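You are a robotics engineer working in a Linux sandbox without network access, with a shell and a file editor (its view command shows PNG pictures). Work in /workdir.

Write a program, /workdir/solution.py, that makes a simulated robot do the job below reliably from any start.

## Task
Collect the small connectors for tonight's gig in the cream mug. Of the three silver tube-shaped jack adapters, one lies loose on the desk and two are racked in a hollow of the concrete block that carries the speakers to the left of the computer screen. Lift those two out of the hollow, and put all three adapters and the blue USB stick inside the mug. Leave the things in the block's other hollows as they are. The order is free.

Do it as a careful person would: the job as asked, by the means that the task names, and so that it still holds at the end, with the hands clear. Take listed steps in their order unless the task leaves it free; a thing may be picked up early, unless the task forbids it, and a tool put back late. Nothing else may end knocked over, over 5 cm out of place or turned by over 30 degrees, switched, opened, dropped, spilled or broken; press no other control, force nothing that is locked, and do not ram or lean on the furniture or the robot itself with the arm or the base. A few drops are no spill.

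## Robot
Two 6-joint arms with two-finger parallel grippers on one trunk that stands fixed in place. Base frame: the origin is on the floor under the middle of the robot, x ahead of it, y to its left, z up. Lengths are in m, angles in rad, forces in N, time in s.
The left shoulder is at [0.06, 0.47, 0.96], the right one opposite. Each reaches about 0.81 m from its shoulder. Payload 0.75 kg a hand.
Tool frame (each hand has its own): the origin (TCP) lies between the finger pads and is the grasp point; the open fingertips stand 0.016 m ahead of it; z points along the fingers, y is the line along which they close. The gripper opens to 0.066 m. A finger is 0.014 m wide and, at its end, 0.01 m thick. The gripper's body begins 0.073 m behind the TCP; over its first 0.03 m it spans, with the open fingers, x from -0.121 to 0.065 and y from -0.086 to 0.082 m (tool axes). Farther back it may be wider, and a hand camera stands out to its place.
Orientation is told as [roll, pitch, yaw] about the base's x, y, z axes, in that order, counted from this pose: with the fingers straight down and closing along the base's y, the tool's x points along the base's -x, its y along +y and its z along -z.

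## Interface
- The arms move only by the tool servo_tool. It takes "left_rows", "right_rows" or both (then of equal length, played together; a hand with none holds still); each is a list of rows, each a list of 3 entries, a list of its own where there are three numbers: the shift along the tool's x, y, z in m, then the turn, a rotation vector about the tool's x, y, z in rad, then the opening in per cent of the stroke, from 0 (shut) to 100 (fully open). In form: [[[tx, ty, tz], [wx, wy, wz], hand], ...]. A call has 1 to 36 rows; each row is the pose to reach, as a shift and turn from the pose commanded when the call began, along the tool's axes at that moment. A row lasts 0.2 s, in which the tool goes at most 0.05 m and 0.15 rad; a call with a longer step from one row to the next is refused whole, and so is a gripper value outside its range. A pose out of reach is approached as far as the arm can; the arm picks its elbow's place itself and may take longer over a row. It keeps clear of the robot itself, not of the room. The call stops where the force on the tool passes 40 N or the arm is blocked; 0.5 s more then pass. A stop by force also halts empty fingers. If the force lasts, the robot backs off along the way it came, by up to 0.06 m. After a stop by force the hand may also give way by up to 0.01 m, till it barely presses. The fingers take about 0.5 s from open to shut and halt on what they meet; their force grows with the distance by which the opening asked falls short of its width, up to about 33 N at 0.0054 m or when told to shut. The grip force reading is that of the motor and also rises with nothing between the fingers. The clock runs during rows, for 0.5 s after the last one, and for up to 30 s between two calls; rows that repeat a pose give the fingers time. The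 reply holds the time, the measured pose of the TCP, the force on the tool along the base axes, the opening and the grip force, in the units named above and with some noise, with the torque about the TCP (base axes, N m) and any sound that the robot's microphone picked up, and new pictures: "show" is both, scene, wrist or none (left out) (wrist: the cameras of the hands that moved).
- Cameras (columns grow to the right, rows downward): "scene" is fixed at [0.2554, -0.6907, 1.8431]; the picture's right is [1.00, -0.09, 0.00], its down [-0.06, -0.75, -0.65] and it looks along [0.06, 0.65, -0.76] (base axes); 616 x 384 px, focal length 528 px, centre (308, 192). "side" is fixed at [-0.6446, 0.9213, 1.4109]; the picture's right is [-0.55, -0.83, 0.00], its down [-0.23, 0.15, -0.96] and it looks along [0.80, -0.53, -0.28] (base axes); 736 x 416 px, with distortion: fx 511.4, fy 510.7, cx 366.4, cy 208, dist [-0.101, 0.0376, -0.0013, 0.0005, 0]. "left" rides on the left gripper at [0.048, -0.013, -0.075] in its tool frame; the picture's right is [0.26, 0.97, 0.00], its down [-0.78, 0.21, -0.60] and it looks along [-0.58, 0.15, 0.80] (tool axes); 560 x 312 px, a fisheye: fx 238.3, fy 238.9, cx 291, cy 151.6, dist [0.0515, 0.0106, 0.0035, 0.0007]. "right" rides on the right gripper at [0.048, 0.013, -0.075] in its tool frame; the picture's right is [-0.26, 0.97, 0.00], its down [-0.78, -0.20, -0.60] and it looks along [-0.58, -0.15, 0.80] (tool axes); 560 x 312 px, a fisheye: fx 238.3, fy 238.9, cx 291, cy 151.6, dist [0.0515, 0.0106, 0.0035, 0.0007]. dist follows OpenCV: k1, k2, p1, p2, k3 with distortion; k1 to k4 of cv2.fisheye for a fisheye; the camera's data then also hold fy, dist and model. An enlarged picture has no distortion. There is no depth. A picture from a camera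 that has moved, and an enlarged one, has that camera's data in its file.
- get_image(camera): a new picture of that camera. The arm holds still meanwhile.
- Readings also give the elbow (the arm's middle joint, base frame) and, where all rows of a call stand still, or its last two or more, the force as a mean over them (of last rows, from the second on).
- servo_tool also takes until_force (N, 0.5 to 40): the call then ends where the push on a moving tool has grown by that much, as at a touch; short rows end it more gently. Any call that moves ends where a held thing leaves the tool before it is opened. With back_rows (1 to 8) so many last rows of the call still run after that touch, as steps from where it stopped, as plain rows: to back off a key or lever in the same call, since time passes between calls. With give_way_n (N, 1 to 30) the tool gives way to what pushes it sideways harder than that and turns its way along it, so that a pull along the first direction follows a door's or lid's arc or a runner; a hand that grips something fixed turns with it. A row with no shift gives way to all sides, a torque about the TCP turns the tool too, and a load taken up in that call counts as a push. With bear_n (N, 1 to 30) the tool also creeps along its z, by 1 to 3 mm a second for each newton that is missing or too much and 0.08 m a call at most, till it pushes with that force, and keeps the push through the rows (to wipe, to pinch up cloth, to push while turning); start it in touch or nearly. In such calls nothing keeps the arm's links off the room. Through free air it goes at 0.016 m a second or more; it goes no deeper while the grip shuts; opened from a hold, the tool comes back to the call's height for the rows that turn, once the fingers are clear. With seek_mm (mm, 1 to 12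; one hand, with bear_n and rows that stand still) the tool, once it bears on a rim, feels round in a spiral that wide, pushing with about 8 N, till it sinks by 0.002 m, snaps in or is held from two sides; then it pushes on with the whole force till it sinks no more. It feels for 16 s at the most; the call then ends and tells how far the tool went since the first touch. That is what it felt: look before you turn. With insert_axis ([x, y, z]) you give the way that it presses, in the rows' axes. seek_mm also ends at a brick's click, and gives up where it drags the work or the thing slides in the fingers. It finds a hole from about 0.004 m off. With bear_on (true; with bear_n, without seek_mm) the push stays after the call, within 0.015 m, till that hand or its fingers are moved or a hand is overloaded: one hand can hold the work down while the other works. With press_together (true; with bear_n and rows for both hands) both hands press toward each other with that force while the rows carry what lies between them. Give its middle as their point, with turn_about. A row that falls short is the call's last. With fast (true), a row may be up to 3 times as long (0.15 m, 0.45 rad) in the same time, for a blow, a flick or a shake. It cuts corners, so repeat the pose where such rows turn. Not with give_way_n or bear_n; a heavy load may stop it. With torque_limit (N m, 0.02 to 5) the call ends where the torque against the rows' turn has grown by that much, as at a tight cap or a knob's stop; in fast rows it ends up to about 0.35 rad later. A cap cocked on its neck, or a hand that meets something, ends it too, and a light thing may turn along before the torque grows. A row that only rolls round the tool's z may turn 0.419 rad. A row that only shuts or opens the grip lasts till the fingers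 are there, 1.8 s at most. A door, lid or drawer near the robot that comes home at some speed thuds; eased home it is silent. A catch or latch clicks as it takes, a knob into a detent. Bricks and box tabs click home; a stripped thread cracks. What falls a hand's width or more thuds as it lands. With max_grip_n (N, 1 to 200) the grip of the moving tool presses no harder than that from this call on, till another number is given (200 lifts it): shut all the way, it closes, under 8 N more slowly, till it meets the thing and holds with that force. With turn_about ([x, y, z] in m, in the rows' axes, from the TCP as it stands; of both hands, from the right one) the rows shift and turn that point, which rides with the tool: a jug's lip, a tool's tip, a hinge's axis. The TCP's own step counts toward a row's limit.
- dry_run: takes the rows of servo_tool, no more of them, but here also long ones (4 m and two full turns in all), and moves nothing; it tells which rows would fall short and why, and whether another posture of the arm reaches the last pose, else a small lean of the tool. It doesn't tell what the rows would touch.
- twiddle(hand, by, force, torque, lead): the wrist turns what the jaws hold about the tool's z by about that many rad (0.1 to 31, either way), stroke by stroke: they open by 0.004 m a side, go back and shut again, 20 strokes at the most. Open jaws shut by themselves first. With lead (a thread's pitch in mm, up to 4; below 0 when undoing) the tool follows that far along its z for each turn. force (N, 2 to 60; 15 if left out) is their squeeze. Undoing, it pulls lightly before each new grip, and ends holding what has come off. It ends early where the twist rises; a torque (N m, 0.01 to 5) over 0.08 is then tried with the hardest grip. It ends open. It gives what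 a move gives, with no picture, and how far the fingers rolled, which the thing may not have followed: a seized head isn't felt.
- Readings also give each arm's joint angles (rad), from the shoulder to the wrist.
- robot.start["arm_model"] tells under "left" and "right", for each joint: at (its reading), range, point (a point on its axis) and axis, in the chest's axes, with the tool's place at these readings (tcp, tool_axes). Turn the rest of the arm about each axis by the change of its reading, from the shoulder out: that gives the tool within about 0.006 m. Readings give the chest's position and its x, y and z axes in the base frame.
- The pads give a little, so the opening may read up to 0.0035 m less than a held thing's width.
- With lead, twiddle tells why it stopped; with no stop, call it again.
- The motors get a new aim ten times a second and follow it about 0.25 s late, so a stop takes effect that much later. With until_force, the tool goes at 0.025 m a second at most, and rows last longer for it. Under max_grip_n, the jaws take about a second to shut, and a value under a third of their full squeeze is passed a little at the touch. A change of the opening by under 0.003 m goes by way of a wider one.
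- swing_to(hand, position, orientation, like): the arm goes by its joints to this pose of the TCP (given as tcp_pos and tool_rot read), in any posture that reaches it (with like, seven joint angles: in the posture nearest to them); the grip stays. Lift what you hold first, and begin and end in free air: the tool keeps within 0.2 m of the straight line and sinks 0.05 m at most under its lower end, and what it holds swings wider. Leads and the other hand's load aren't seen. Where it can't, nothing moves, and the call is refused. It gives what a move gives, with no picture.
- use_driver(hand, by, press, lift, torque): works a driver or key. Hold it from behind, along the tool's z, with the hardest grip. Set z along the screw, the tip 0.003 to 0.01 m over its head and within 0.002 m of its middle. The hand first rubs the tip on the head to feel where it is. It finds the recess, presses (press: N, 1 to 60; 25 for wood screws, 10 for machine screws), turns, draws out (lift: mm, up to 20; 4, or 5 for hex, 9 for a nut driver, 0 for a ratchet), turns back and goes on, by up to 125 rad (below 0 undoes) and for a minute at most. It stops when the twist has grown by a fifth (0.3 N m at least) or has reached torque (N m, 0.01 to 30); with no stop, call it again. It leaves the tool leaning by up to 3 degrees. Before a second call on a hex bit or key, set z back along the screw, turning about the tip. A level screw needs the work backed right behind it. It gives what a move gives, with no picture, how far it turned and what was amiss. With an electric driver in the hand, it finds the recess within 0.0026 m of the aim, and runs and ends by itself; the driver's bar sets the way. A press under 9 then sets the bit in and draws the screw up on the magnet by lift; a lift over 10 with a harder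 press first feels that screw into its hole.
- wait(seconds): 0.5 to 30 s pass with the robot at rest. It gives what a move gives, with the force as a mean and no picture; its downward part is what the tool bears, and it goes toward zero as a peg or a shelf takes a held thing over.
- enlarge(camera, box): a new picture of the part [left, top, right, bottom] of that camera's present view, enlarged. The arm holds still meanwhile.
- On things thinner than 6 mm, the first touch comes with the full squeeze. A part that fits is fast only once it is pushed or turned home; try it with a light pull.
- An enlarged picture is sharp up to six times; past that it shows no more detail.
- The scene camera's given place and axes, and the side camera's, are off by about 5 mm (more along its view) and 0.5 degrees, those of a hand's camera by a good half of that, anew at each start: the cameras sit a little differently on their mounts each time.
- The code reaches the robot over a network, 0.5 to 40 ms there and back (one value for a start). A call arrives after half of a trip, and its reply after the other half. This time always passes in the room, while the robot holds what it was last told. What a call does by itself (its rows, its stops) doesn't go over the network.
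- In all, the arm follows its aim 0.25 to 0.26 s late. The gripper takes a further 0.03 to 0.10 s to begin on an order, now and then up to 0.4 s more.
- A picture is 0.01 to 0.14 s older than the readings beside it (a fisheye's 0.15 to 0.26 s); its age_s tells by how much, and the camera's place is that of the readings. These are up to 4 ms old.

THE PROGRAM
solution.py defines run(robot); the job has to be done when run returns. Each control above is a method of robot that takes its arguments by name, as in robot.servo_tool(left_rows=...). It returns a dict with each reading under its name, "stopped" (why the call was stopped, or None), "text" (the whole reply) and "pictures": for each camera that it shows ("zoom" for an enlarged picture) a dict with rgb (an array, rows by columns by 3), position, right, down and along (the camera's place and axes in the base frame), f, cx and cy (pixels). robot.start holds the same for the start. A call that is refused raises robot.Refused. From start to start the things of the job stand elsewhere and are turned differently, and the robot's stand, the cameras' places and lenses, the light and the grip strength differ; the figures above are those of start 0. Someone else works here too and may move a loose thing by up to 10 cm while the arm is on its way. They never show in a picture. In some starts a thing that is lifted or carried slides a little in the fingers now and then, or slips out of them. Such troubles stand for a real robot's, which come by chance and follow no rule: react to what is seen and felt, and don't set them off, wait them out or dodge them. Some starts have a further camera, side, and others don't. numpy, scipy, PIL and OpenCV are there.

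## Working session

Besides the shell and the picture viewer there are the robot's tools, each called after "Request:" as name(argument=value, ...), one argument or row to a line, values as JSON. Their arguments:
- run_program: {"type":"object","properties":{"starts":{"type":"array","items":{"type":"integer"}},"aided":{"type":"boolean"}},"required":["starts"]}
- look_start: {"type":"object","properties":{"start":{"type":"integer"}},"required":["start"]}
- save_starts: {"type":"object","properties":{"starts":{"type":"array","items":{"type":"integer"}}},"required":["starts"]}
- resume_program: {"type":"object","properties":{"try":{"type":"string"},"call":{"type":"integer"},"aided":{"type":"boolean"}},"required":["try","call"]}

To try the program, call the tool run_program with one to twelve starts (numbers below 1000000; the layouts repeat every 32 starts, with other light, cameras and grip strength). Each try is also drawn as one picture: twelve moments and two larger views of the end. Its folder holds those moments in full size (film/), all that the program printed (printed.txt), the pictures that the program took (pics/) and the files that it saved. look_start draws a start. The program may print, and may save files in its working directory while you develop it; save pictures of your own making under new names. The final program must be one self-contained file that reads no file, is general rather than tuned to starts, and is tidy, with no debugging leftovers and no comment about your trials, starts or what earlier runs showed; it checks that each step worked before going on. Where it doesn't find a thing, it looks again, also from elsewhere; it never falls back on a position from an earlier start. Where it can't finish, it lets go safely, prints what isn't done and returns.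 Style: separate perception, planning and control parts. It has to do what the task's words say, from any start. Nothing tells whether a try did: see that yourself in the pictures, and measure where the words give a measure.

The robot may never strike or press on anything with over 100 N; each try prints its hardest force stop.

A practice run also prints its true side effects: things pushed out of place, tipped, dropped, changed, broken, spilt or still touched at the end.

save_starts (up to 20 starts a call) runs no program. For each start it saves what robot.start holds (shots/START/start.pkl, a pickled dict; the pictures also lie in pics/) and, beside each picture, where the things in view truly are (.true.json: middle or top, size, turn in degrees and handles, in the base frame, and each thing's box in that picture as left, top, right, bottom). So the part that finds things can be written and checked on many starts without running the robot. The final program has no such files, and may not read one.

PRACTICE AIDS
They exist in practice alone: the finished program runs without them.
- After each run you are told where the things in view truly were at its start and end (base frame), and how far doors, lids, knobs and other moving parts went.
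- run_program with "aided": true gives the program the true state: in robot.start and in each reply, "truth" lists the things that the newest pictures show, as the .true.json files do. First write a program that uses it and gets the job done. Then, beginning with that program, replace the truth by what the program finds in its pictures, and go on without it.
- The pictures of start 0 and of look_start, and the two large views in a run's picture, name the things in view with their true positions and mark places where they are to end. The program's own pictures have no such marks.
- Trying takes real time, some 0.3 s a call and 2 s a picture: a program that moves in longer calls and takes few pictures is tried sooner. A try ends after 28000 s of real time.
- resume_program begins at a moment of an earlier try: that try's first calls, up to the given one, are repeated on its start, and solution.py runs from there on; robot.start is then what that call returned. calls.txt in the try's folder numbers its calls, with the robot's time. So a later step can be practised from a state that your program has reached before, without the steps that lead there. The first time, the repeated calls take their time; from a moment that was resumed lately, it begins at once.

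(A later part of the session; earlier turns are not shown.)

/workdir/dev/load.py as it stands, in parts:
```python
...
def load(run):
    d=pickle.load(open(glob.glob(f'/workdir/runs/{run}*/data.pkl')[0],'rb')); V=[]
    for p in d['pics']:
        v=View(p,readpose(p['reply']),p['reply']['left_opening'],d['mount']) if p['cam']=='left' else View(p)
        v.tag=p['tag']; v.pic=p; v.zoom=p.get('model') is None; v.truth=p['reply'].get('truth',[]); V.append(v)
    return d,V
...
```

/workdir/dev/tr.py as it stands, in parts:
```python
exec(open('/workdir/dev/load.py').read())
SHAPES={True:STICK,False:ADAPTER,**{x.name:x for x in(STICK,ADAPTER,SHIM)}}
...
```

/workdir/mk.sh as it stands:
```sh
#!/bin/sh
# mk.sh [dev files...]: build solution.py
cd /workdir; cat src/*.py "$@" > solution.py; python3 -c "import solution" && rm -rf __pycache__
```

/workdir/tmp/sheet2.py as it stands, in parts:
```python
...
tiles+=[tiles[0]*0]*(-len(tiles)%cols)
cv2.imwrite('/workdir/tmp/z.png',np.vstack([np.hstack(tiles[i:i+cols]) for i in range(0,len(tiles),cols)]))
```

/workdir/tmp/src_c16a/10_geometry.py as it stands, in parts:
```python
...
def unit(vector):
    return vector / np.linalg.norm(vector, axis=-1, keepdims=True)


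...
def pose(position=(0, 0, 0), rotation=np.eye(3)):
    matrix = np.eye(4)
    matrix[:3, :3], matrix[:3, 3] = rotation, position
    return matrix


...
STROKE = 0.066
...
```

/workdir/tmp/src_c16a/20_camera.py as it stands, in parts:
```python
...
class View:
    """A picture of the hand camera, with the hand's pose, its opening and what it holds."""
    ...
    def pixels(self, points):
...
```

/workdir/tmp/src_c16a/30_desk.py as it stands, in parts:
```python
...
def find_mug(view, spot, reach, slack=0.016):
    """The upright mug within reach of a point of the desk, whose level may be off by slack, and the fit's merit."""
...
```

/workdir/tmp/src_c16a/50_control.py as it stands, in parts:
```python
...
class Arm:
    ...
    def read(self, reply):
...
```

```bash
cd /workdir; cat > dev/lastlook.py <<'E'
# lastlook.py RUN : crops of the program's last picture (the look into the mug), centred on the mug
exec(open('/workdir/dev/load.py').read())
tiles=[]
for d in sorted(glob.glob(f'/workdir/runs/{sys.argv[1]}*')):
    if len(sys.argv)>2 and d.split('start')[-1] not in sys.argv[2:]: continue
    f=sorted(glob.glob(d+'/pics/*left.png'),key=lambda f:int(f.split('/')[-1].split('_')[0]))[-1]
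    j=json.load(open(f[:-4]+'.json')); j['rgb']=cv2.imread(f)[...,::-1]; v=View(j)
    v.hand=v.camera@pose([0,0,-5.]); v.opening=STROKE; v.finger_mask=np.zeros(v.rgb.shape[:2],np.uint8)
    ray=v.camera[:3,:3]@unit(np.array([0,-.33,1.])); spot=v.camera[:3,3]+ray*(.8-v.camera[2,3])/ray[2]
    mug,m=find_mug(v,spot,.15,.03); c=v.pixels(mug[:3,3]+.05*Z); r=52
    im=cv2.warpAffine(cv2.imread(f),np.array([[4,0,4*(r-c[0])],[0,4,4*(r-c[1])]]),(8*r,8*r),flags=cv2.INTER_CUBIC)
    im=(255*(im/255.)**.7).astype(np.uint8); cv2.putText(im,d.split('start')[-1]+' %.2f'%m,(3,16),0,.6,(0,255,0),2); tiles.append(im)
cols=min(4,len(tiles)); tiles+=[tiles[0]*0]*(-len(tiles)%cols)
cv2.imwrite('/workdir/tmp/z.png',np.vstack([np.hstack(tiles[i:i+cols]) for i in range(0,len(tiles),cols)]))
E
python3 dev/lastlook.py 077; tail -12 runs/077_start315/trace.txt | cut -c1-200
```

```text
405   plan_release p113 h150 d110 l0 mid [ 0.4 -0.3 78.7] 0.8s
407   find_mug p114 (array([448.7,   2. , 808.5]), 0.68) 0.4s
407   sight_mug p114 mug [448.7   2.  808.5] held mid [-10.8   5.4 146.4] j[456 -20 812] y109 t96 m[447  15 847] y107 t0 j[457   5 815] y43 t101 u[438   4 952] y-122 t93
411   find_mug p115 (array([451. ,   0.9, 806. ]), 0.74) 0.2s
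411   sight_mug p115 mug [451.    0.9 806. ] held mid [ -1.9   1.9 116.7] j[456 -20 812] y109 t96 m[447  15 847] y107 t0 j[457   5 815] y43 t101 u[449  -1 920] y-121 t93
420 fetch_loose USB stick
420 search USB stick
423   find_mug p116 (array([452.5,  -5.8, 804.7]), 0.29) 0.5s
423   find_connectors p116  2.9s
426   find_mug p117 (array([452.7,  -5.3, 804.7]), 0.24) 1.3s
428   find_mug p118 (array([448. ,   0.7, 804.3]), 0.58) 1.0s
428   with_handle p118 108 0.0s
```

View /workdir/tmp/z.png

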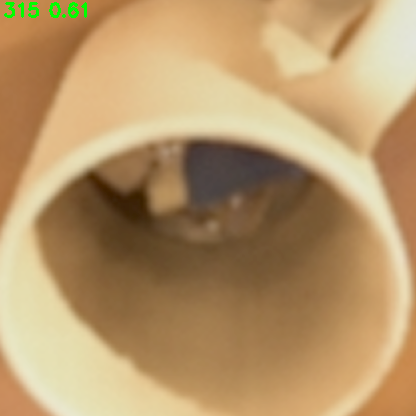

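```bash
cd /workdir; ./mk.sh; cp solution.py tmp/solution_c16.py; cp -r src tmp/src_c16; awk 'length>120' solution.py; python3 -m pyflakes solution.py 2>&1 | head; tail -5 solution.py; wc solution.py
```

```text
python3.13: No module named pyflakes
        print(f"A {held.shape.name} is in the mug.")


def run(robot):
    Job(robot).run()
  2184  12188 104051 solution.py
```

Request:
run_program(
  starts=[362,363,364,365,366,367,368,369,370,371,372,373],
)

```text
start 362: the program ran to its end; ended at 401 s after 227 calls; force stops 0; side effects: none; picture: runs/078_start362/film.png
truly, at the start (base frame, m): jack adapter middle [0.642, 0.283, 1.0], turned -58.0 degrees; mug middle [0.428, 0.01, 0.847], turned -62.0 degrees; jack adapter middle [0.664, 0.25, 1.0], turned -60.0 degrees; jack adapter middle [0.474, 0.13, 0.806], turned -90.0 degrees; usb stick middle [0.546, 0.07, 0.804], turned -90.0 degrees; floor lamp switch middle [0.585, 0.93, 0.991], turned to 24.0 degrees (shut 0.0, open 24.0); piano f 2 key middle [0.391, -0.119, 0.73], turned to -0.0 degrees (shut 0.0, open 3.0); piano e 2 key middle [0.392, -0.096, 0.73], turned to -0.0 degrees (shut 0.0, open 3.0); ctrl key middle [0.44, -0.289, 0.807], slid to -0.0 (shut 0.0, open 0.002); piano g 2 key middle [0.392, -0.142, 0.73], turned to -0.0 degrees (shut 0.0, open 3.0); piano d 2 key middle [0.393, -0.072, 0.731], turned to -0.0 degrees (shut 0.0, open 3.0); piano c 2 key middle [0.392, -0.048, 0.73], turned to -0.0 degrees (shut 0.0, open 3.0); piano a 2 key middle [0.392, -0.167, 0.73], turned to -0.0 degrees (shut 0.0, open 3.0); piano b 2 key middle [0.391, -0.19, 0.73], turned to -0.0 degrees (shut 0.0, open 3.0); shift key middle [0.458, -0.299, 0.809], slid to -0.0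 (shut 0.0, open 0.002); piano c 3 key middle [0.392, -0.213, 0.73], turned to -0.0 degrees (shut 0.0, open 3.0)
truly, at the end (base frame, m): jack adapter middle [0.418, 0.009, 0.813], turned 78.0 degrees; mug middle [0.428, 0.01, 0.847], turned -61.0 degrees; jack adapter middle [0.418, 0.024, 0.812], turned -123.0 degrees; jack adapter middle [0.426, 0.035, 0.812], turned -134.0 degrees; usb stick middle [0.423, 0.024, 0.821], turned -117.0 degrees; recorder new button middle [0.56, 0.296, 0.875], slid to -0.0 (shut 0.0, open 0.002); recorder power button middle [0.556, 0.314, 0.875], slid to -0.0 (shut 0.0, open 0.002); recorder check button middle [0.564, 0.278, 0.875], slid to -0.0 (shut 0.0, open 0.002); recorder play button middle [0.568, 0.26, 0.875], slid to -0.0 (shut 0.0, open 0.002); recorder record button middle [0.572, 0.242, 0.875], slid to -0.0 (shut 0.0, open 0.002); portable recorder middle [0.588, 0.283, 0.848], turned -78.0 degrees; pocket tuner middle [0.711, 0.176, 1.013], turned -59.0 degrees; left key middle [0.433, -0.561, 0.807], slid to -0.0 (shut 0.0, open 0.002); down key middle [0.432, -0.58, 0.807], slid to -0.0 (shut 0.0, open 0.002); ctrl key middle [0.434, -0.529, 0.807], slid to -0.0 (shut 0.0, open 0.002); right key middle [0.432, -0.599, 0.807], slid to -0.0 (shut 0.0, open 0.002)
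truly, parts that move: floor lamp switch turns from 0 (shut) to 24 (open) degrees: 24 at the start, 24 to 24 on the way, 24 at the end; piano f 2 key turns from 0 (shut) to 3 (open) degrees: -0 at the start, -0 to -0 on the way, -0 at the end; piano e 2 key turns from 0 (shut) to 3 (open) degrees: -0 at the start, -0 to -0 on the way, -0 at the end; ctrl key slides from 0 (shut) to 2 (open) mm: -0 at the start, -0 to -0 on the way, -0 at the end; piano g 2 key turns from 0 (shut) to 3 (open) degrees: -0 at the start, -0 to -0 on the way, -0 at the end; piano d 2 key turns from 0 (shut) to 3 (open) degrees: -0 at the start, -0 to -0 on the way, -0 at the end; piano c 2 key turns from 0 (shut) to 3 (open) degrees: -0 at the start, -0 to -0 on the way, -0 at the end; piano a 2 key turns from 0 (shut) to 3 (open) degrees: -0 at the start, -0 to -0 on the way, -0 at the end
A jack adapter is in the mug.
A jack adapter is in the mug.
A jack adapter is in the mug.
A USB stick is in the mug.
All four connectors are in the mug.

start 363: the program ran to its end; ended at 636 s after 353 calls; force stops 0; side effects: none; picture: runs/078_start363/film.png
truly, at the start (base frame, m): mug middle [0.386, -0.009, 0.847], turned 15.0 degrees; jack adapter middle [0.614, 0.25, 1.0], turned -60.0 degrees; jack adapter middle [0.424, 0.13, 0.806], turned -90.0 degrees; usb stick middle [0.496, 0.07, 0.804], turned -90.0 degrees; floor lamp switch middle [0.535, 0.93, 0.991], turned to 24.0 degrees (shut 0.0, open 24.0); ctrl key middle [0.39, -0.289, 0.807], slid to -0.0 (shut 0.0, open 0.002); shift key middle [0.408, -0.299, 0.809], slid to -0.0 (shut 0.0, open 0.002); caps key middle [0.426, -0.295, 0.81], slid to -0.0 (shut 0.0, open 0.002); interface link button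 middle [0.525, -0.129, 0.836], slid to -0.0 (shut 0.0, open 0.002); interface mute button middle [0.524, -0.165, 0.836], slid to -0.0 (shut 0.0, open 0.002); piano g 2 key middle [0.342, -0.143, 0.73], turned to -0.0 degrees (shut 0.0, open 3.0); tab key middle [0.444, -0.293, 0.812], slid to -0.0 (shut 0.0, open 0.002); piano f 2 key middle [0.341, -0.119, 0.73], turned to -0.0 degrees (shut 0.0, open 3.0); piano a 2 key middle [0.342, -0.167, 0.73], turned to -0.0 degrees (shut 0.0, open 3.0); piano e 2 key middle [0.342, -0.096, 0.73], turned to -0.0 degrees (shut 0.0, open 3.0); piano b 2 key middle [0.341, -0.191, 0.73], turned to -0.0 degrees (shut 0.0, open 3.0)
truly, at the end (base frame, m): mug middle [0.386, -0.009, 0.847], turned 15.0 degrees; jack adapter middle [0.363, -0.006, 0.812], turned -93.0 degrees; jack adapter middle [0.374, -0.035, 0.831], turned -36.0 degrees; usb stick middle [0.369, -0.01, 0.821], turned -103.0 degrees; recorder check button middle [0.514, 0.278, 0.875], slid to -0.0 (shut 0.0, open 0.002); recorder new button middle [0.51, 0.296, 0.875], slid to -0.0 (shut 0.0, open 0.002); recorder play button middle [0.518, 0.26, 0.875], slid to -0.0 (shut 0.0, open 0.002); recorder power button middle [0.506, 0.314, 0.875], slid to -0.0 (shut 0.0, open 0.002); recorder record button middle [0.522, 0.242, 0.875], slid to -0.0 (shut 0.0, open 0.002); portable recorder middle [0.538, 0.283, 0.848], turned -78.0 degrees; pocket tuner middle [0.661, 0.176, 1.013], turned -59.0 degrees; left key middle [0.383, -0.561, 0.807], slid to -0.0 (shut 0.0, open 0.002); ctrl key middle [0.383, -0.529, 0.807], slid to -0.0 (shut 0.0, open 0.002); down key middle [0.382, -0.58, 0.807], slid to -0.0 (shut 0.0, open 0.002); right key middle [0.382, -0.599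, 0.807], slid to -0.0 (shut 0.0, open 0.002); menu key middle [0.384, -0.499, 0.807], slid to -0.0 (shut 0.0, open 0.002)
truly, parts that move: floor lamp switch turns from 0 (shut) to 24 (open) degrees: 24 at the start, 24 to 24 on the way, 24 at the end; ctrl key slides from 0 (shut) to 2 (open) mm: -0 at the start, -0 to -0 on the way, -0 at the end; shift key slides from 0 (shut) to 2 (open) mm: -0 at the start, -0 to -0 on the way, -0 at the end; caps key slides from 0 (shut) to 2 (open) mm: -0 at the start, -0 to -0 on the way, -0 at the end; interface link button slides from 0 (shut) to 2 (open) mm: -0 at the start, -0 to -0 on the way, -0 at the end; interface mute button slides from 0 (shut) to 2 (open) mm: -0 at the start, -0 to -0 on the way, -0 at the end; piano g 2 key turns from 0 (shut) to 3 (open) degrees: -0 at the start, -0 to -0 on the way, -0 at the end; tab key slides from 0 (shut) to 2 (open) mm: -0 at the start, -0 to -0 on the way, -0 at the end
A jack adapter is in the mug.
A jack adapter is in the mug.
A jack adapter is in the mug.
A USB stick is in the mug.
All four connectors are in the mug.

start 364: the program ran to its end; ended at 447 s after 237 calls; force stops 0; side effects: none; picture: runs/078_start364/film.png
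truly, at the start (base frame, m): jack adapter middle [0.692, 0.283, 1.0], turned -58.0 degrees; mug middle [0.456, -0.052, 0.847], turned -32.0 degrees; jack adapter middle [0.714, 0.25, 1.0], turned -60.0 degrees; jack adapter middle [0.524, 0.13, 0.806], turned -90.0 degrees; usb stick middle [0.596, 0.07, 0.804], turned -90.0 degrees; piano c 2 key middle [0.442, -0.048, 0.73], turned to -0.0 degrees (shut 0.0, open 3.0); piano d 2 key middle [0.443, -0.072, 0.731], turned to -0.0 degrees (shut 0.0, open 3.0); piano e 2 key middle [0.442, -0.096, 0.73], turned to -0.0 degrees (shut 0.0, open 3.0); ctrl key middle [0.49, -0.289, 0.807], slid to -0.0 (shut 0.0, open 0.002); piano f 2 key middle [0.441, -0.119, 0.73], turned to -0.0 degrees (shut 0.0, open 3.0); fn key middle [0.489, -0.313, 0.807], slid to -0.0 (shut 0.0, open 0.002); recorder record button middle [0.622, 0.242, 0.875], slid to -0.0 (shut 0.0, open 0.002); shift key middle [0.508, -0.299, 0.809], slid to -0.0 (shut 0.0, open 0.002); piano g 2 key middle [0.442, -0.142, 0.73], turned to -0.0 degrees (shut 0.0, open 3.0); piano a 2 key middle [0.442, -0.167, 0.73], turned to -0.0 degrees (shut 0.0, open 3.0); recorder play button middle [0.618, 0.26, 0.875], slid to -0.0 (shut 0.0, open 0.002)
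truly, at the end (base frame, m): jack adapter middle [0.441, -0.031, 0.813], turned -107.0 degrees; mug middle [0.456, -0.052, 0.847], turned -32.0 degrees; jack adapter middle [0.441, -0.046, 0.812], turned 103.0 degrees; jack adapter middle [0.457, -0.045, 0.817], turned -25.0 degrees; usb stick middle [0.444, -0.052, 0.833], turned 15.0 degrees; recorder new button middle [0.61, 0.296, 0.875], slid to -0.0 (shut 0.0, open 0.002); recorder power button middle [0.606, 0.314, 0.875], slid to -0.0 (shut 0.0, open 0.002); recorder check button middle [0.614, 0.278, 0.875], slid to -0.0 (shut 0.0, open 0.002); recorder play button middle [0.618, 0.26, 0.875], slid to -0.0 (shut 0.0, open 0.002); recorder record button middle [0.622, 0.242, 0.875], slid to -0.0 (shut 0.0, open 0.002); portable recorder middle [0.638, 0.283, 0.848], turned -78.0 degrees; pocket tuner middle [0.761, 0.176, 1.013], turned -59.0 degrees; left key middle [0.483, -0.561, 0.807], slid to -0.0 (shut 0.0, open 0.002); ctrl key middle [0.484, -0.529, 0.807], slid to -0.0 (shut 0.0, open 0.002); down key middle [0.482, -0.58, 0.807], slid to -0.0 (shut 0.0, open 0.002); menu key middle [0.484, -0.499, 0.807], slid to -0.0 (shut 0.0, open 0.002)
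truly, parts that move: piano c 2 key turns from 0 (shut) to 3 (open) degrees: -0 at the start, -0 to -0 on the way, -0 at the end; piano d 2 key turns from 0 (shut) to 3 (open) degrees: -0 at the start, -0 to -0 on the way, -0 at the end; piano e 2 key turns from 0 (shut) to 3 (open) degrees: -0 at the start, -0 to -0 on the way, -0 at the end; ctrl key slides from 0 (shut) to 2 (open) mm: -0 at the start, -0 to -0 on the way, -0 at the end; piano f 2 key turns from 0 (shut) to 3 (open) degrees: -0 at the start, -0 to -0 on the way, -0 at the end; fn key slides from 0 (shut) to 2 (open) mm: -0 at the start, -0 to -0 on the way, -0 at the end; recorder record button slides from 0 (shut) to 2 (open) mm: -0 at the start, -0 to -0 on the way, -0 at the end; shift key slides from 0 (shut) to 2 (open) mm: -0 at the start, -0 to -0 on the way, -0 at the end
A jack adapter is in the mug.
A jack adapter is in the mug.
A jack adapter is in the mug.
Setback: the USB stick is not where it was
A USB stick is in the mug.
All four connectors are in the mug.

start 365: the program ran to its end; ended at 478 s after 255 calls; force stops 0; side effects: none; picture: runs/078_start365/film.png
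truly, at the start (base frame, m): jack adapter middle [0.642, 0.283, 1.0], turned -58.0 degrees; mug middle [0.456, -0.02, 0.847], turned 177.0 degrees; jack adapter middle [0.664, 0.25, 1.0], turned -60.0 degrees; jack adapter middle [0.474, 0.13, 0.806], turned -90.0 degrees; usb stick middle [0.546, 0.07, 0.804], turned -90.0 degrees; ctrl key middle [0.44, -0.289, 0.807], slid to -0.0 (shut 0.0, open 0.002); fn key middle [0.439, -0.313, 0.807], slid to -0.0 (shut 0.0, open 0.002); shift key middle [0.458, -0.299, 0.809], slid to -0.0 (shut 0.0, open 0.002); piano f 2 key middle [0.391, -0.119, 0.73], turned to -0.0 degrees (shut 0.0, open 3.0); piano g 2 key middle [0.392, -0.142, 0.73], turned to -0.0 degrees (shut 0.0, open 3.0); piano e 2 key middle [0.392, -0.096, 0.73], turned to -0.0 degrees (shut 0.0, open 3.0); piano a 2 key middle [0.392, -0.167, 0.73], turned to -0.0 degrees (shut 0.0, open 3.0); caps key middle [0.476, -0.295, 0.81], slid to -0.0 (shut 0.0, open 0.002); alt key middle [0.439, -0.336, 0.807], slid to -0.0 (shut 0.0, open 0.002); piano b 2 key middle [0.391, -0.19, 0.73], turned to -0.0 degrees (shut 0.0, open 3.0); piano d 2 key middle [0.393, -0.072, 0.731], turned to -0.0 degrees (shut 0.0, open 3.0)
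truly, at the end (base frame, m): jack adapter middle [0.476, -0.025, 0.812], turned 96.0 degrees; mug middle [0.459, -0.015, 0.847], turned 170.0 degrees; jack adapter middle [0.489, -0.006, 0.813], turned 46.0 degrees; jack adapter middle [0.485, -0.027, 0.817], turned -33.0 degrees; usb stick middle [0.475, -0.012, 0.821], turned -115.0 degrees; recorder new button middle [0.56, 0.296, 0.875], slid to -0.0 (shut 0.0, open 0.002); recorder power button middle [0.556, 0.314, 0.875], slid to -0.0 (shut 0.0, open 0.002); recorder check button middle [0.564, 0.278, 0.875], slid to -0.0 (shut 0.0, open 0.002); recorder play button middle [0.568, 0.26, 0.875], slid to -0.0 (shut 0.0, open 0.002); recorder record button middle [0.572, 0.242, 0.875], slid to -0.0 (shut 0.0, open 0.002); portable recorder middle [0.588, 0.283, 0.848], turned -78.0 degrees; pocket tuner middle [0.711, 0.176, 1.013], turned -59.0 degrees; left key middle [0.433, -0.561, 0.807], slid to -0.0 (shut 0.0, open 0.002); down key middle [0.432, -0.58, 0.807], slid to -0.0 (shut 0.0, open 0.002); ctrl key middle [0.434, -0.529, 0.807], slid to -0.0 (shut 0.0, open 0.002); right key middle [0.432, -0.599, 0.807], slid to -0.0 (shut 0.0, open 0.002)
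truly, parts that move: ctrl key slides from 0 (shut) to 2 (open) mm: -0 at the start, -0 to -0 on the way, -0 at the end; fn key slides from 0 (shut) to 2 (open) mm: -0 at the start, -0 to -0 on the way, -0 at the end; shift key slides from 0 (shut) to 2 (open) mm: -0 at the start, -0 to -0 on the way, -0 at the end; piano f 2 key turns from 0 (shut) to 3 (open) degrees: -0 at the start, -0 to -0 on the way, -0 at the end; piano g 2 key turns from 0 (shut) to 3 (open) degrees: -0 at the start, -0 to -0 on the way, -0 at the end; piano e 2 key turns from 0 (shut) to 3 (open) degrees: -0 at the start, -0 to -0 on the way, -0 at the end; piano a 2 key turns from 0 (shut) to 3 (open) degrees: -0 at the start, -0 to -0 on the way, -0 at the end; caps key slides from 0 (shut) to 2 (open) mm: -0 at the start, -0 to -0 on the way, -0 at the end
A jack adapter is in the mug.
A jack adapter is in the mug.
Setback: the jack adapter is not where it was
A jack adapter is in the mug.
A USB stick is in the mug.
All four connectors are in the mug.

start 366: the program ran to its end; ended at 818 s after 452 calls; force stops 0; side effects: none; picture: runs/078_start366/film.png
truly, at the start (base frame, m): jack adapter middle [0.642, 0.283, 1.0], turned -58.0 degrees; mug middle [0.409, -0.044, 0.847], turned -131.0 degrees; jack adapter middle [0.664, 0.25, 1.0], turned -60.0 degrees; jack adapter middle [0.474, 0.13, 0.806], turned -90.0 degrees; usb stick middle [0.546, 0.07, 0.804], turned -90.0 degrees; ctrl key middle [0.44, -0.289, 0.807], slid to -0.0 (shut 0.0, open 0.002); piano f 2 key middle [0.391, -0.119, 0.73], turned to -0.0 degrees (shut 0.0, open 3.0); piano e 2 key middle [0.392, -0.097, 0.73], turned to -0.0 degrees (shut 0.0, open 3.0); piano g 2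 key middle [0.392, -0.143, 0.73], turned to -0.0 degrees (shut 0.0, open 3.0); piano d 2 key middle [0.393, -0.072, 0.731], turned to -0.0 degrees (shut 0.0, open 3.0); piano a 2 key middle [0.392, -0.167, 0.73], turned to -0.0 degrees (shut 0.0, open 3.0); piano c 2 key middle [0.392, -0.048, 0.73], turned to -0.0 degrees (shut 0.0, open 3.0); piano b 2 key middle [0.391, -0.191, 0.73], turned to -0.0 degrees (shut 0.0, open 3.0); fn key middle [0.439, -0.313, 0.807], slid to -0.0 (shut 0.0, open 0.002); shift key middle [0.458, -0.299, 0.809], slid to -0.0 (shut 0.0, open 0.002); piano c 3 key middle [0.392, -0.213, 0.73], turned to -0.0 degrees (shut 0.0, open 3.0)
truly, at the end (base frame, m): jack adapter middle [0.413, -0.034, 0.812], turned -108.0 degrees; mug middle [0.409, -0.044, 0.847], turned -131.0 degrees; jack adapter middle [0.425, -0.019, 0.813], turned 51.0 degrees; jack adapter middle [0.425, -0.039, 0.817], turned -6.0 degrees; usb stick middle [0.416, -0.036, 0.824], turned 169.0 degrees; recorder new button middle [0.56, 0.296, 0.875], slid to -0.0 (shut 0.0, open 0.002); recorder check button middle [0.564, 0.278, 0.875], slid to -0.0 (shut 0.0, open 0.002); recorder power button middle [0.556, 0.314, 0.875], slid to -0.0 (shut 0.0, open 0.002); recorder play button middle [0.568, 0.26, 0.875], slid to -0.0 (shut 0.0, open 0.002); recorder record button middle [0.572, 0.242, 0.875], slid to -0.0 (shut 0.0, open 0.002); portable recorder middle [0.588, 0.283, 0.848], turned -78.0 degrees; pocket tuner middle [0.711, 0.176, 1.013], turned -59.0 degrees; left key middle [0.433, -0.561, 0.807], slid to -0.0 (shut 0.0, open 0.002); down key middle [0.432, -0.58, 0.807], slid to -0.0 (shut 0.0, open 0.002); ctrl key middle [0.433, -0.529, 0.807], slid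 to -0.0 (shut 0.0, open 0.002); right key middle [0.432, -0.599, 0.807], slid to -0.0 (shut 0.0, open 0.002)
truly, parts that move: ctrl key slides from 0 (shut) to 2 (open) mm: -0 at the start, -0 to -0 on the way, -0 at the end; piano f 2 key turns from 0 (shut) to 3 (open) degrees: -0 at the start, -0 to -0 on the way, -0 at the end; piano e 2 key turns from 0 (shut) to 3 (open) degrees: -0 at the start, -0 to -0 on the way, -0 at the end; piano g 2 key turns from 0 (shut) to 3 (open) degrees: -0 at the start, -0 to -0 on the way, -0 at the end; piano d 2 key turns from 0 (shut) to 3 (open) degrees: -0 at the start, -0 to -0 on the way, -0 at the end; piano a 2 key turns from 0 (shut) to 3 (open) degrees: -0 at the start, -0 to -0 on the way, -0 at the end; piano c 2 key turns from 0 (shut) to 3 (open) degrees: -0 at the start, -0 to -0 on the way, -0 at the end; piano b 2 key turns from 0 (shut) to 3 (open) degrees: -0 at the start, -0 to -0 on the way, -0 at the end
A jack adapter is in the mug.
Setback: the shim is not where it was
A jack adapter is in the mug.
A jack adapter is in the mug.
A USB stick is in the mug.
All four connectors are in the mug.

start 367: the program ran to its end; ended at 354 s after 193 calls; force stops 0; side effects: none; picture: runs/078_start367/film.png
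truly, at the start (base frame, m): jack adapter middle [0.642, 0.283, 1.0], turned -58.0 degrees; mug middle [0.393, 0.007, 0.847], turned -74.0 degrees; jack adapter middle [0.664, 0.25, 1.0], turned -60.0 degrees; jack adapter middle [0.474, 0.13, 0.806], turned -90.0 degrees; usb stick middle [0.546, 0.07, 0.804], turned -90.0 degrees; floor lamp switch middle [0.585, 0.93, 0.991], turned to 24.0 degrees (shut 0.0, open 24.0); piano e 2 key middle [0.392, -0.097, 0.73], turned to -0.0 degrees (shut 0.0, open 3.0); piano d 2 key middle [0.393, -0.072, 0.731], turned to -0.0 degrees (shut 0.0, open 3.0); piano c 2 key middle [0.392, -0.048, 0.73], turned to -0.0 degrees (shut 0.0, open 3.0); piano f 2 key middle [0.391, -0.119, 0.73], turned to -0.0 degrees (shut 0.0, open 3.0); ctrl key middle [0.44, -0.289, 0.807], slid to -0.0 (shut 0.0, open 0.002); piano g 2 key middle [0.392, -0.143, 0.73], turned to -0.0 degrees (shut 0.0, open 3.0); piano a 2 key middle [0.392, -0.167, 0.73], turned to -0.0 degrees (shut 0.0, open 3.0); interface link button middle [0.575, -0.129, 0.836], slid to -0.0 (shut 0.0, open 0.002); piano b 2 key middle [0.391, -0.191, 0.73], turned to -0.0 degrees (shut 0.0, open 3.0); shift key middle [0.458, -0.299, 0.809], slid to -0.0 (shut 0.0, open 0.002)
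truly, at the end (base frame, m): jack adapter middle [0.399, 0.025, 0.816], turned 158.0 degrees; mug middle [0.393, 0.007, 0.847], turned -74.0 degrees; jack adapter middle [0.382, 0.017, 0.812], turned -76.0 degrees; jack adapter middle [0.397, 0.03, 0.82], turned -174.0 degrees; usb stick middle [0.368, 0.032, 0.833], turned 0.0 degrees; recorder new button middle [0.56, 0.296, 0.875], slid to -0.0 (shut 0.0, open 0.002); recorder power button middle [0.556, 0.314, 0.875], slid to -0.0 (shut 0.0, open 0.002); recorder check button middle [0.564, 0.278, 0.875], slid to -0.0 (shut 0.0, open 0.002); recorder play button middle [0.568, 0.26, 0.875], slid to -0.0 (shut 0.0, open 0.002); recorder record button middle [0.572, 0.242, 0.875], slid to -0.0 (shut 0.0, open 0.002); portable recorder middle [0.588, 0.283, 0.848], turned -78.0 degrees; pocket tuner middle [0.711, 0.176, 1.013], turned -59.0 degrees; left key middle [0.433, -0.561, 0.807], slid to -0.0 (shut 0.0, open 0.002); down key middle [0.432, -0.58, 0.807], slid to -0.0 (shut 0.0, open 0.002); ctrl key middle [0.433, -0.529, 0.807], slid to -0.0 (shut 0.0, open 0.002); right key middle [0.432, -0.599, 0.807], slid to -0.0 (shut 0.0, open 0.002)
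truly, parts that move: floor lamp switch turns from 0 (shut) to 24 (open) degrees: 24 at the start, 24 to 24 on the way, 24 at the end; piano e 2 key turns from 0 (shut) to 3 (open) degrees: -0 at the start, -0 to -0 on the way, -0 at the end; piano d 2 key turns from 0 (shut) to 3 (open) degrees: -0 at the start, -0 to -0 on the way, -0 at the end; piano c 2 key turns from 0 (shut) to 3 (open) degrees: -0 at the start, -0 to -0 on the way, -0 at the end; piano f 2 key turns from 0 (shut) to 3 (open) degrees: -0 at the start, -0 to -0 on the way, -0 at the end; ctrl key slides from 0 (shut) to 2 (open) mm: -0 at the start, -0 to -0 on the way, -0 at the end; piano g 2 key turns from 0 (shut) to 3 (open) degrees: -0 at the start, -0 to -0 on the way, -0 at the end; piano a 2 key turns from 0 (shut) to 3 (open) degrees: -0 at the start, -0 to -0 on the way, -0 at the end
A jack adapter is in the mug.
A jack adapter is in the mug.
A jack adapter is in the mug.
A USB stick is in the mug.
All four connectors are in the mug.

start 368: the program ran to its end; ended at 843 s after 332 calls; force stops 0; side effects: none; picture: runs/078_start368/film.png
truly, at the start (base frame, m): jack adapter middle [0.692, 0.633, 1.0], turned -58.0 degrees; mug middle [0.477, 0.374, 0.847], turned -111.0 degrees; jack adapter middle [0.714, 0.6, 1.0], turned -60.0 degrees; jack adapter middle [0.524, 0.48, 0.806], turned -90.0 degrees; usb stick middle [0.596, 0.42, 0.804], turned -90.0 degrees; synth c 3 key middle [0.454, -0.523, 0.834], turned to -0.0 degrees (shut 0.0, open 3.0); synth d 3 key middle [0.455, -0.546, 0.834], turned to -0.0 degrees (shut 0.0, open 3.0); synth e 3 key middle [0.454, -0.569, 0.834], turned to -0.0 degrees (shut 0.0, open 3.0); synth c sharp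 3 key middle [0.492, -0.533, 0.841], turned to -0.0 degrees (shut 0.0, open 3.0); synth f 3 key middle [0.453, -0.588, 0.834], turned to -0.0 degrees (shut 0.0, open 3.0); synth d sharp 3 key middle [0.492, -0.559, 0.841], turned to -0.0 degrees (shut 0.0, open 3.0); synth g 3 key middle [0.454, -0.611, 0.834], turned to -0.0 degrees (shut 0.0, open 3.0); synth f sharp 3 key middle [0.492, -0.597, 0.841], turned to -0.0 degrees (shut 0.0, open 3.0); synth a 3 key middle [0.454, -0.633, 0.834], turned to -0.0 degrees (shut 0.0, open 3.0); wrist rest middle [0.496, -0.433, 0.812], turned -90.0 degrees; synth g sharp 3 key middle [0.492, -0.622, 0.841], turned to -0.0 degrees (shut 0.0, open 3.0)
truly, at the end (base frame, m): jack adapter middle [0.472, 0.384, 0.813], turned 9.0 degrees; mug middle [0.477, 0.374, 0.847], turned -111.0 degrees; jack adapter middle [0.496, 0.394, 0.812], turned -167.0 degrees; jack adapter middle [0.467, 0.496, 0.806], turned -83.0 degrees; usb stick middle [0.487, 0.396, 0.82], turned -19.0 degrees; ctrl key middle [0.49, 0.061, 0.807], slid to -0.0 (shut 0.0, open 0.002); piano f 2 key middle [0.441, 0.231, 0.73], turned to -0.0 degrees (shut 0.0, open 3.0); piano e 2 key middle [0.442, 0.254, 0.73], turned to -0.0 degrees (shut 0.0, open 3.0); piano g 2 key middle [0.442, 0.208, 0.73], turned to -0.0 degrees (shut 0.0, open 3.0); piano d 2 key middle [0.443, 0.278, 0.731], turned to -0.0 degrees (shut 0.0, open 3.0); piano a 2 key middle [0.442, 0.183, 0.73], turned to -0.0 degrees (shut 0.0, open 3.0); piano c 2 key middle [0.442, 0.302, 0.73], turned to -0.0 degrees (shut 0.0, open 3.0); fn key middle [0.489, 0.037, 0.807], slid to -0.0 (shut 0.0, open 0.002); piano b 2 key middle [0.441, 0.16, 0.73], turned to -0.0 degrees (shut 0.0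, open 3.0); shift key middle [0.508, 0.051, 0.809], slid to -0.0 (shut 0.0, open 0.002); piano c 3 key middle [0.442, 0.137, 0.73], turned to -0.0 degrees (shut 0.0, open 3.0)
truly, parts that move: synth c 3 key turns from 0 (shut) to 3 (open) degrees: -0 at the start, -0 to -0 on the way, -0 at the end; synth d 3 key turns from 0 (shut) to 3 (open) degrees: -0 at the start, -0 to -0 on the way, -0 at the end; synth e 3 key turns from 0 (shut) to 3 (open) degrees: -0 at the start, -0 to -0 on the way, -0 at the end; synth c sharp 3 key turns from 0 (shut) to 3 (open) degrees: -0 at the start, -0 to -0 on the way, -0 at the end; synth f 3 key turns from 0 (shut) to 3 (open) degrees: -0 at the start, -0 to -0 on the way, -0 at the end; synth d sharp 3 key turns from 0 (shut) to 3 (open) degrees: -0 at the start, -0 to -0 on the way, -0 at the end; synth g 3 key turns from 0 (shut) to 3 (open) degrees: -0 at the start, -0 to -0 on the way, -0 at the end; synth f sharp 3 key turns from 0 (shut) to 3 (open) degrees: -0 at the start, -0 to -0 on the way, -0 at the end
A jack adapter is in the mug.
A jack adapter is in the mug.
Setback: the jack adapter is not where it was
Setback: the hand has no room at the jack adapter
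Setback: the hand has no room at the jack adapter
Setback: the hand has no room at the jack adapter
Setback: the hand has no room at the jack adapter
A USB stick is in the mug.
Setback: the hand has no room at the jack adapter
Setback: the hand has no room at the jack adapter
Setback: the hand has no room at the jack adapter
Setback: the hand has no room at the jack adapter
Setback: the hand has no room at the jack adapter
Setback: the hand has no room at the jack adapter
Setback: the hand has no room at the jack adapter
Setback: the hand has no room at the jack adapter
Setback: the hand has no room at the jack adapter
Setback: the hand has no room at the jack adapter
Not seen to go into the mug: 1 x jack adapter.

start 369: the program ran to its end; ended at 467 s after 256 calls; force stops 0; side effects: none; picture: runs/078_start369/film.png
truly, at the start (base frame, m): jack adapter middle [0.642, 0.283, 1.0], turned -58.0 degrees; mug middle [0.415, 0.053, 0.847], turned 3.0 degrees; jack adapter middle [0.664, 0.25, 1.0], turned -60.0 degrees; jack adapter middle [0.474, 0.13, 0.806], turned -90.0 degrees; usb stick middle [0.546, 0.07, 0.804], turned -90.0 degrees; floor lamp switch middle [0.585, 0.93, 0.991], turned to 24.0 degrees (shut 0.0, open 24.0); piano e 2 key middle [0.392, -0.097, 0.73], turned to -0.0 degrees (shut 0.0, open 3.0); piano f 2 key middle [0.391, -0.119, 0.73], turned to -0.0 degrees (shut 0.0, open 3.0); piano d 2 key middle [0.393, -0.072, 0.731], turned to -0.0 degrees (shut 0.0, open 3.0); piano c 2 key middle [0.392, -0.048, 0.73], turned to -0.0 degrees (shut 0.0, open 3.0); piano g 2 key middle [0.392, -0.143, 0.73], turned to -0.0 degrees (shut 0.0, open 3.0); piano a 2 key middle [0.392, -0.167, 0.73], turned to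 -0.0 degrees (shut 0.0, open 3.0); ctrl key middle [0.44, -0.289, 0.807], slid to -0.0 (shut 0.0, open 0.002); piano b 2 key middle [0.391, -0.191, 0.73], turned to -0.0 degrees (shut 0.0, open 3.0); piano c 3 key middle [0.392, -0.213, 0.73], turned to -0.0 degrees (shut 0.0, open 3.0); fn key middle [0.439, -0.313, 0.807], slid to -0.0 (shut 0.0, open 0.002)
truly, at the end (base frame, m): jack adapter middle [0.391, 0.041, 0.812], turned 22.0 degrees; mug middle [0.412, 0.049, 0.847], turned 3.0 degrees; jack adapter middle [0.397, 0.054, 0.812], turned 31.0 degrees; jack adapter middle [0.386, 0.055, 0.817], turned 94.0 degrees; usb stick middle [0.392, 0.038, 0.825], turned -96.0 degrees; recorder power button middle [0.556, 0.314, 0.875], slid to -0.0 (shut 0.0, open 0.002); recorder new button middle [0.56, 0.296, 0.875], slid to -0.0 (shut 0.0, open 0.002); recorder check button middle [0.564, 0.278, 0.875], slid to -0.0 (shut 0.0, open 0.002); recorder play button middle [0.568, 0.26, 0.875], slid to -0.0 (shut 0.0, open 0.002); recorder record button middle [0.572, 0.242, 0.875], slid to -0.0 (shut 0.0, open 0.002); portable recorder middle [0.588, 0.283, 0.848], turned -78.0 degrees; pocket tuner middle [0.711, 0.176, 1.013], turned -59.0 degrees; left key middle [0.433, -0.561, 0.807], slid to -0.0 (shut 0.0, open 0.002); down key middle [0.432, -0.58, 0.807], slid to -0.0 (shut 0.0, open 0.002); ctrl key middle [0.433, -0.529, 0.807], slid to -0.0 (shut 0.0, open 0.002); right key middle [0.432, -0.599, 0.807], slid to -0.0 (shut 0.0, open 0.002)
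truly, parts that move: floor lamp switch turns from 0 (shut) to 24 (open) degrees: 24 at the start, 24 to 24 on the way, 24 at the end; piano e 2 key turns from 0 (shut) to 3 (open) degrees: -0 at the start, -0 to -0 on the way, -0 at the end; piano f 2 key turns from 0 (shut) to 3 (open) degrees: -0 at the start, -0 to -0 on the way, -0 at the end; piano d 2 key turns from 0 (shut) to 3 (open) degrees: -0 at the start, -0 to -0 on the way, -0 at the end; piano c 2 key turns from 0 (shut) to 3 (open) degrees: -0 at the start, -0 to -0 on the way, -0 at the end; piano g 2 key turns from 0 (shut) to 3 (open) degrees: -0 at the start, -0 to -0 on the way, -0 at the end; piano a 2 key turns from 0 (shut) to 3 (open) degrees: -0 at the start, -0 to -0 on the way, -0 at the end; ctrl key slides from 0 (shut) to 2 (open) mm: -0 at the start, -0 to -0 on the way, -0 at the end
A jack adapter is in the mug.
A jack adapter is in the mug.
A jack adapter is in the mug.
A USB stick is in the mug.
All four connectors are in the mug.

start 370: the program ran to its end; ended at 448 s after 239 calls; force stops 0; side effects: none; picture: runs/078_start370/film.png
truly, at the start (base frame, m): jack adapter middle [0.642, 0.333, 1.0], turned -58.0 degrees; mug middle [0.417, 0.019, 0.847], turned 95.0 degrees; jack adapter middle [0.664, 0.3, 1.0], turned -60.0 degrees; jack adapter middle [0.474, 0.18, 0.806], turned -90.0 degrees; usb stick middle [0.546, 0.12, 0.804], turned -90.0 degrees; ctrl key middle [0.44, -0.239, 0.807], slid to -0.0 (shut 0.0, open 0.002); fn key middle [0.439, -0.263, 0.807], slid to -0.0 (shut 0.0, open 0.002); shift key middle [0.458, -0.249, 0.809], slid to -0.0 (shut 0.0, open 0.002); piano g 2 key middle [0.392, -0.093, 0.73], turned to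 -0.0 degrees (shut 0.0, open 3.0); piano f 2 key middle [0.391, -0.069, 0.73], turned to -0.0 degrees (shut 0.0, open 3.0); piano a 2 key middle [0.392, -0.117, 0.73], turned to -0.0 degrees (shut 0.0, open 3.0); caps key middle [0.476, -0.245, 0.81], slid to -0.0 (shut 0.0, open 0.002); piano e 2 key middle [0.392, -0.047, 0.73], turned to -0.0 degrees (shut 0.0, open 3.0); piano b 2 key middle [0.391, -0.141, 0.73], turned to -0.0 degrees (shut 0.0, open 3.0); alt key middle [0.439, -0.286, 0.807], slid to -0.0 (shut 0.0, open 0.002); piano d 2 key middle [0.393, -0.022, 0.731], turned to -0.0 degrees (shut 0.0, open 3.0)
truly, at the end (base frame, m): jack adapter middle [0.428, 0.007, 0.812], turned 43.0 degrees; mug middle [0.417, 0.019, 0.847], turned 95.0 degrees; jack adapter middle [0.41, -0.001, 0.813], turned 19.0 degrees; jack adapter middle [0.431, -0.001, 0.817], turned 2.0 degrees; usb stick middle [0.415, 0.004, 0.822], turned -107.0 degrees; recorder record button middle [0.572, 0.292, 0.875], slid to -0.0 (shut 0.0, open 0.002); recorder play button middle [0.568, 0.31, 0.875], slid to -0.0 (shut 0.0, open 0.002); recorder check button middle [0.564, 0.328, 0.875], slid to -0.0 (shut 0.0, open 0.002); recorder new button middle [0.56, 0.346, 0.875], slid to -0.0 (shut 0.0, open 0.002); recorder power button middle [0.556, 0.364, 0.875], slid to -0.0 (shut 0.0, open 0.002); portable recorder middle [0.588, 0.333, 0.848], turned -78.0 degrees; pocket tuner middle [0.711, 0.226, 1.013], turned -59.0 degrees; right key middle [0.432, -0.549, 0.807], slid to -0.0 (shut 0.0, open 0.002); pad 0 key middle [0.431, -0.581, 0.807], slid to -0.0 (shut 0.0, open 0.002); down key middle [0.432, -0.53, 0.807], slid to -0.0 (shut 0.0, open 0.002); left key middle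 [0.433, -0.511, 0.807], slid to -0.0 (shut 0.0, open 0.002)
truly, parts that move: ctrl key slides from 0 (shut) to 2 (open) mm: -0 at the start, -0 to -0 on the way, -0 at the end; fn key slides from 0 (shut) to 2 (open) mm: -0 at the start, -0 to -0 on the way, -0 at the end; shift key slides from 0 (shut) to 2 (open) mm: -0 at the start, -0 to -0 on the way, -0 at the end; piano g 2 key turns from 0 (shut) to 3 (open) degrees: -0 at the start, -0 to -0 on the way, -0 at the end; piano f 2 key turns from 0 (shut) to 3 (open) degrees: -0 at the start, -0 to -0 on the way, -0 at the end; piano a 2 key turns from 0 (shut) to 3 (open) degrees: -0 at the start, -0 to -0 on the way, -0 at the end; caps key slides from 0 (shut) to 2 (open) mm: -0 at the start, -0 to -0 on the way, -0 at the end; piano e 2 key turns from 0 (shut) to 3 (open) degrees: -0 at the start, -0 to -0 on the way, -0 at the end
A jack adapter is in the mug.
A jack adapter is in the mug.
A jack adapter is in the mug.
A USB stick is in the mug.
All four connectors are in the mug.

start 371: the program ran to its end; ended at 360 s after 199 calls; force stops 0; side effects: none; picture: runs/078_start371/film.png
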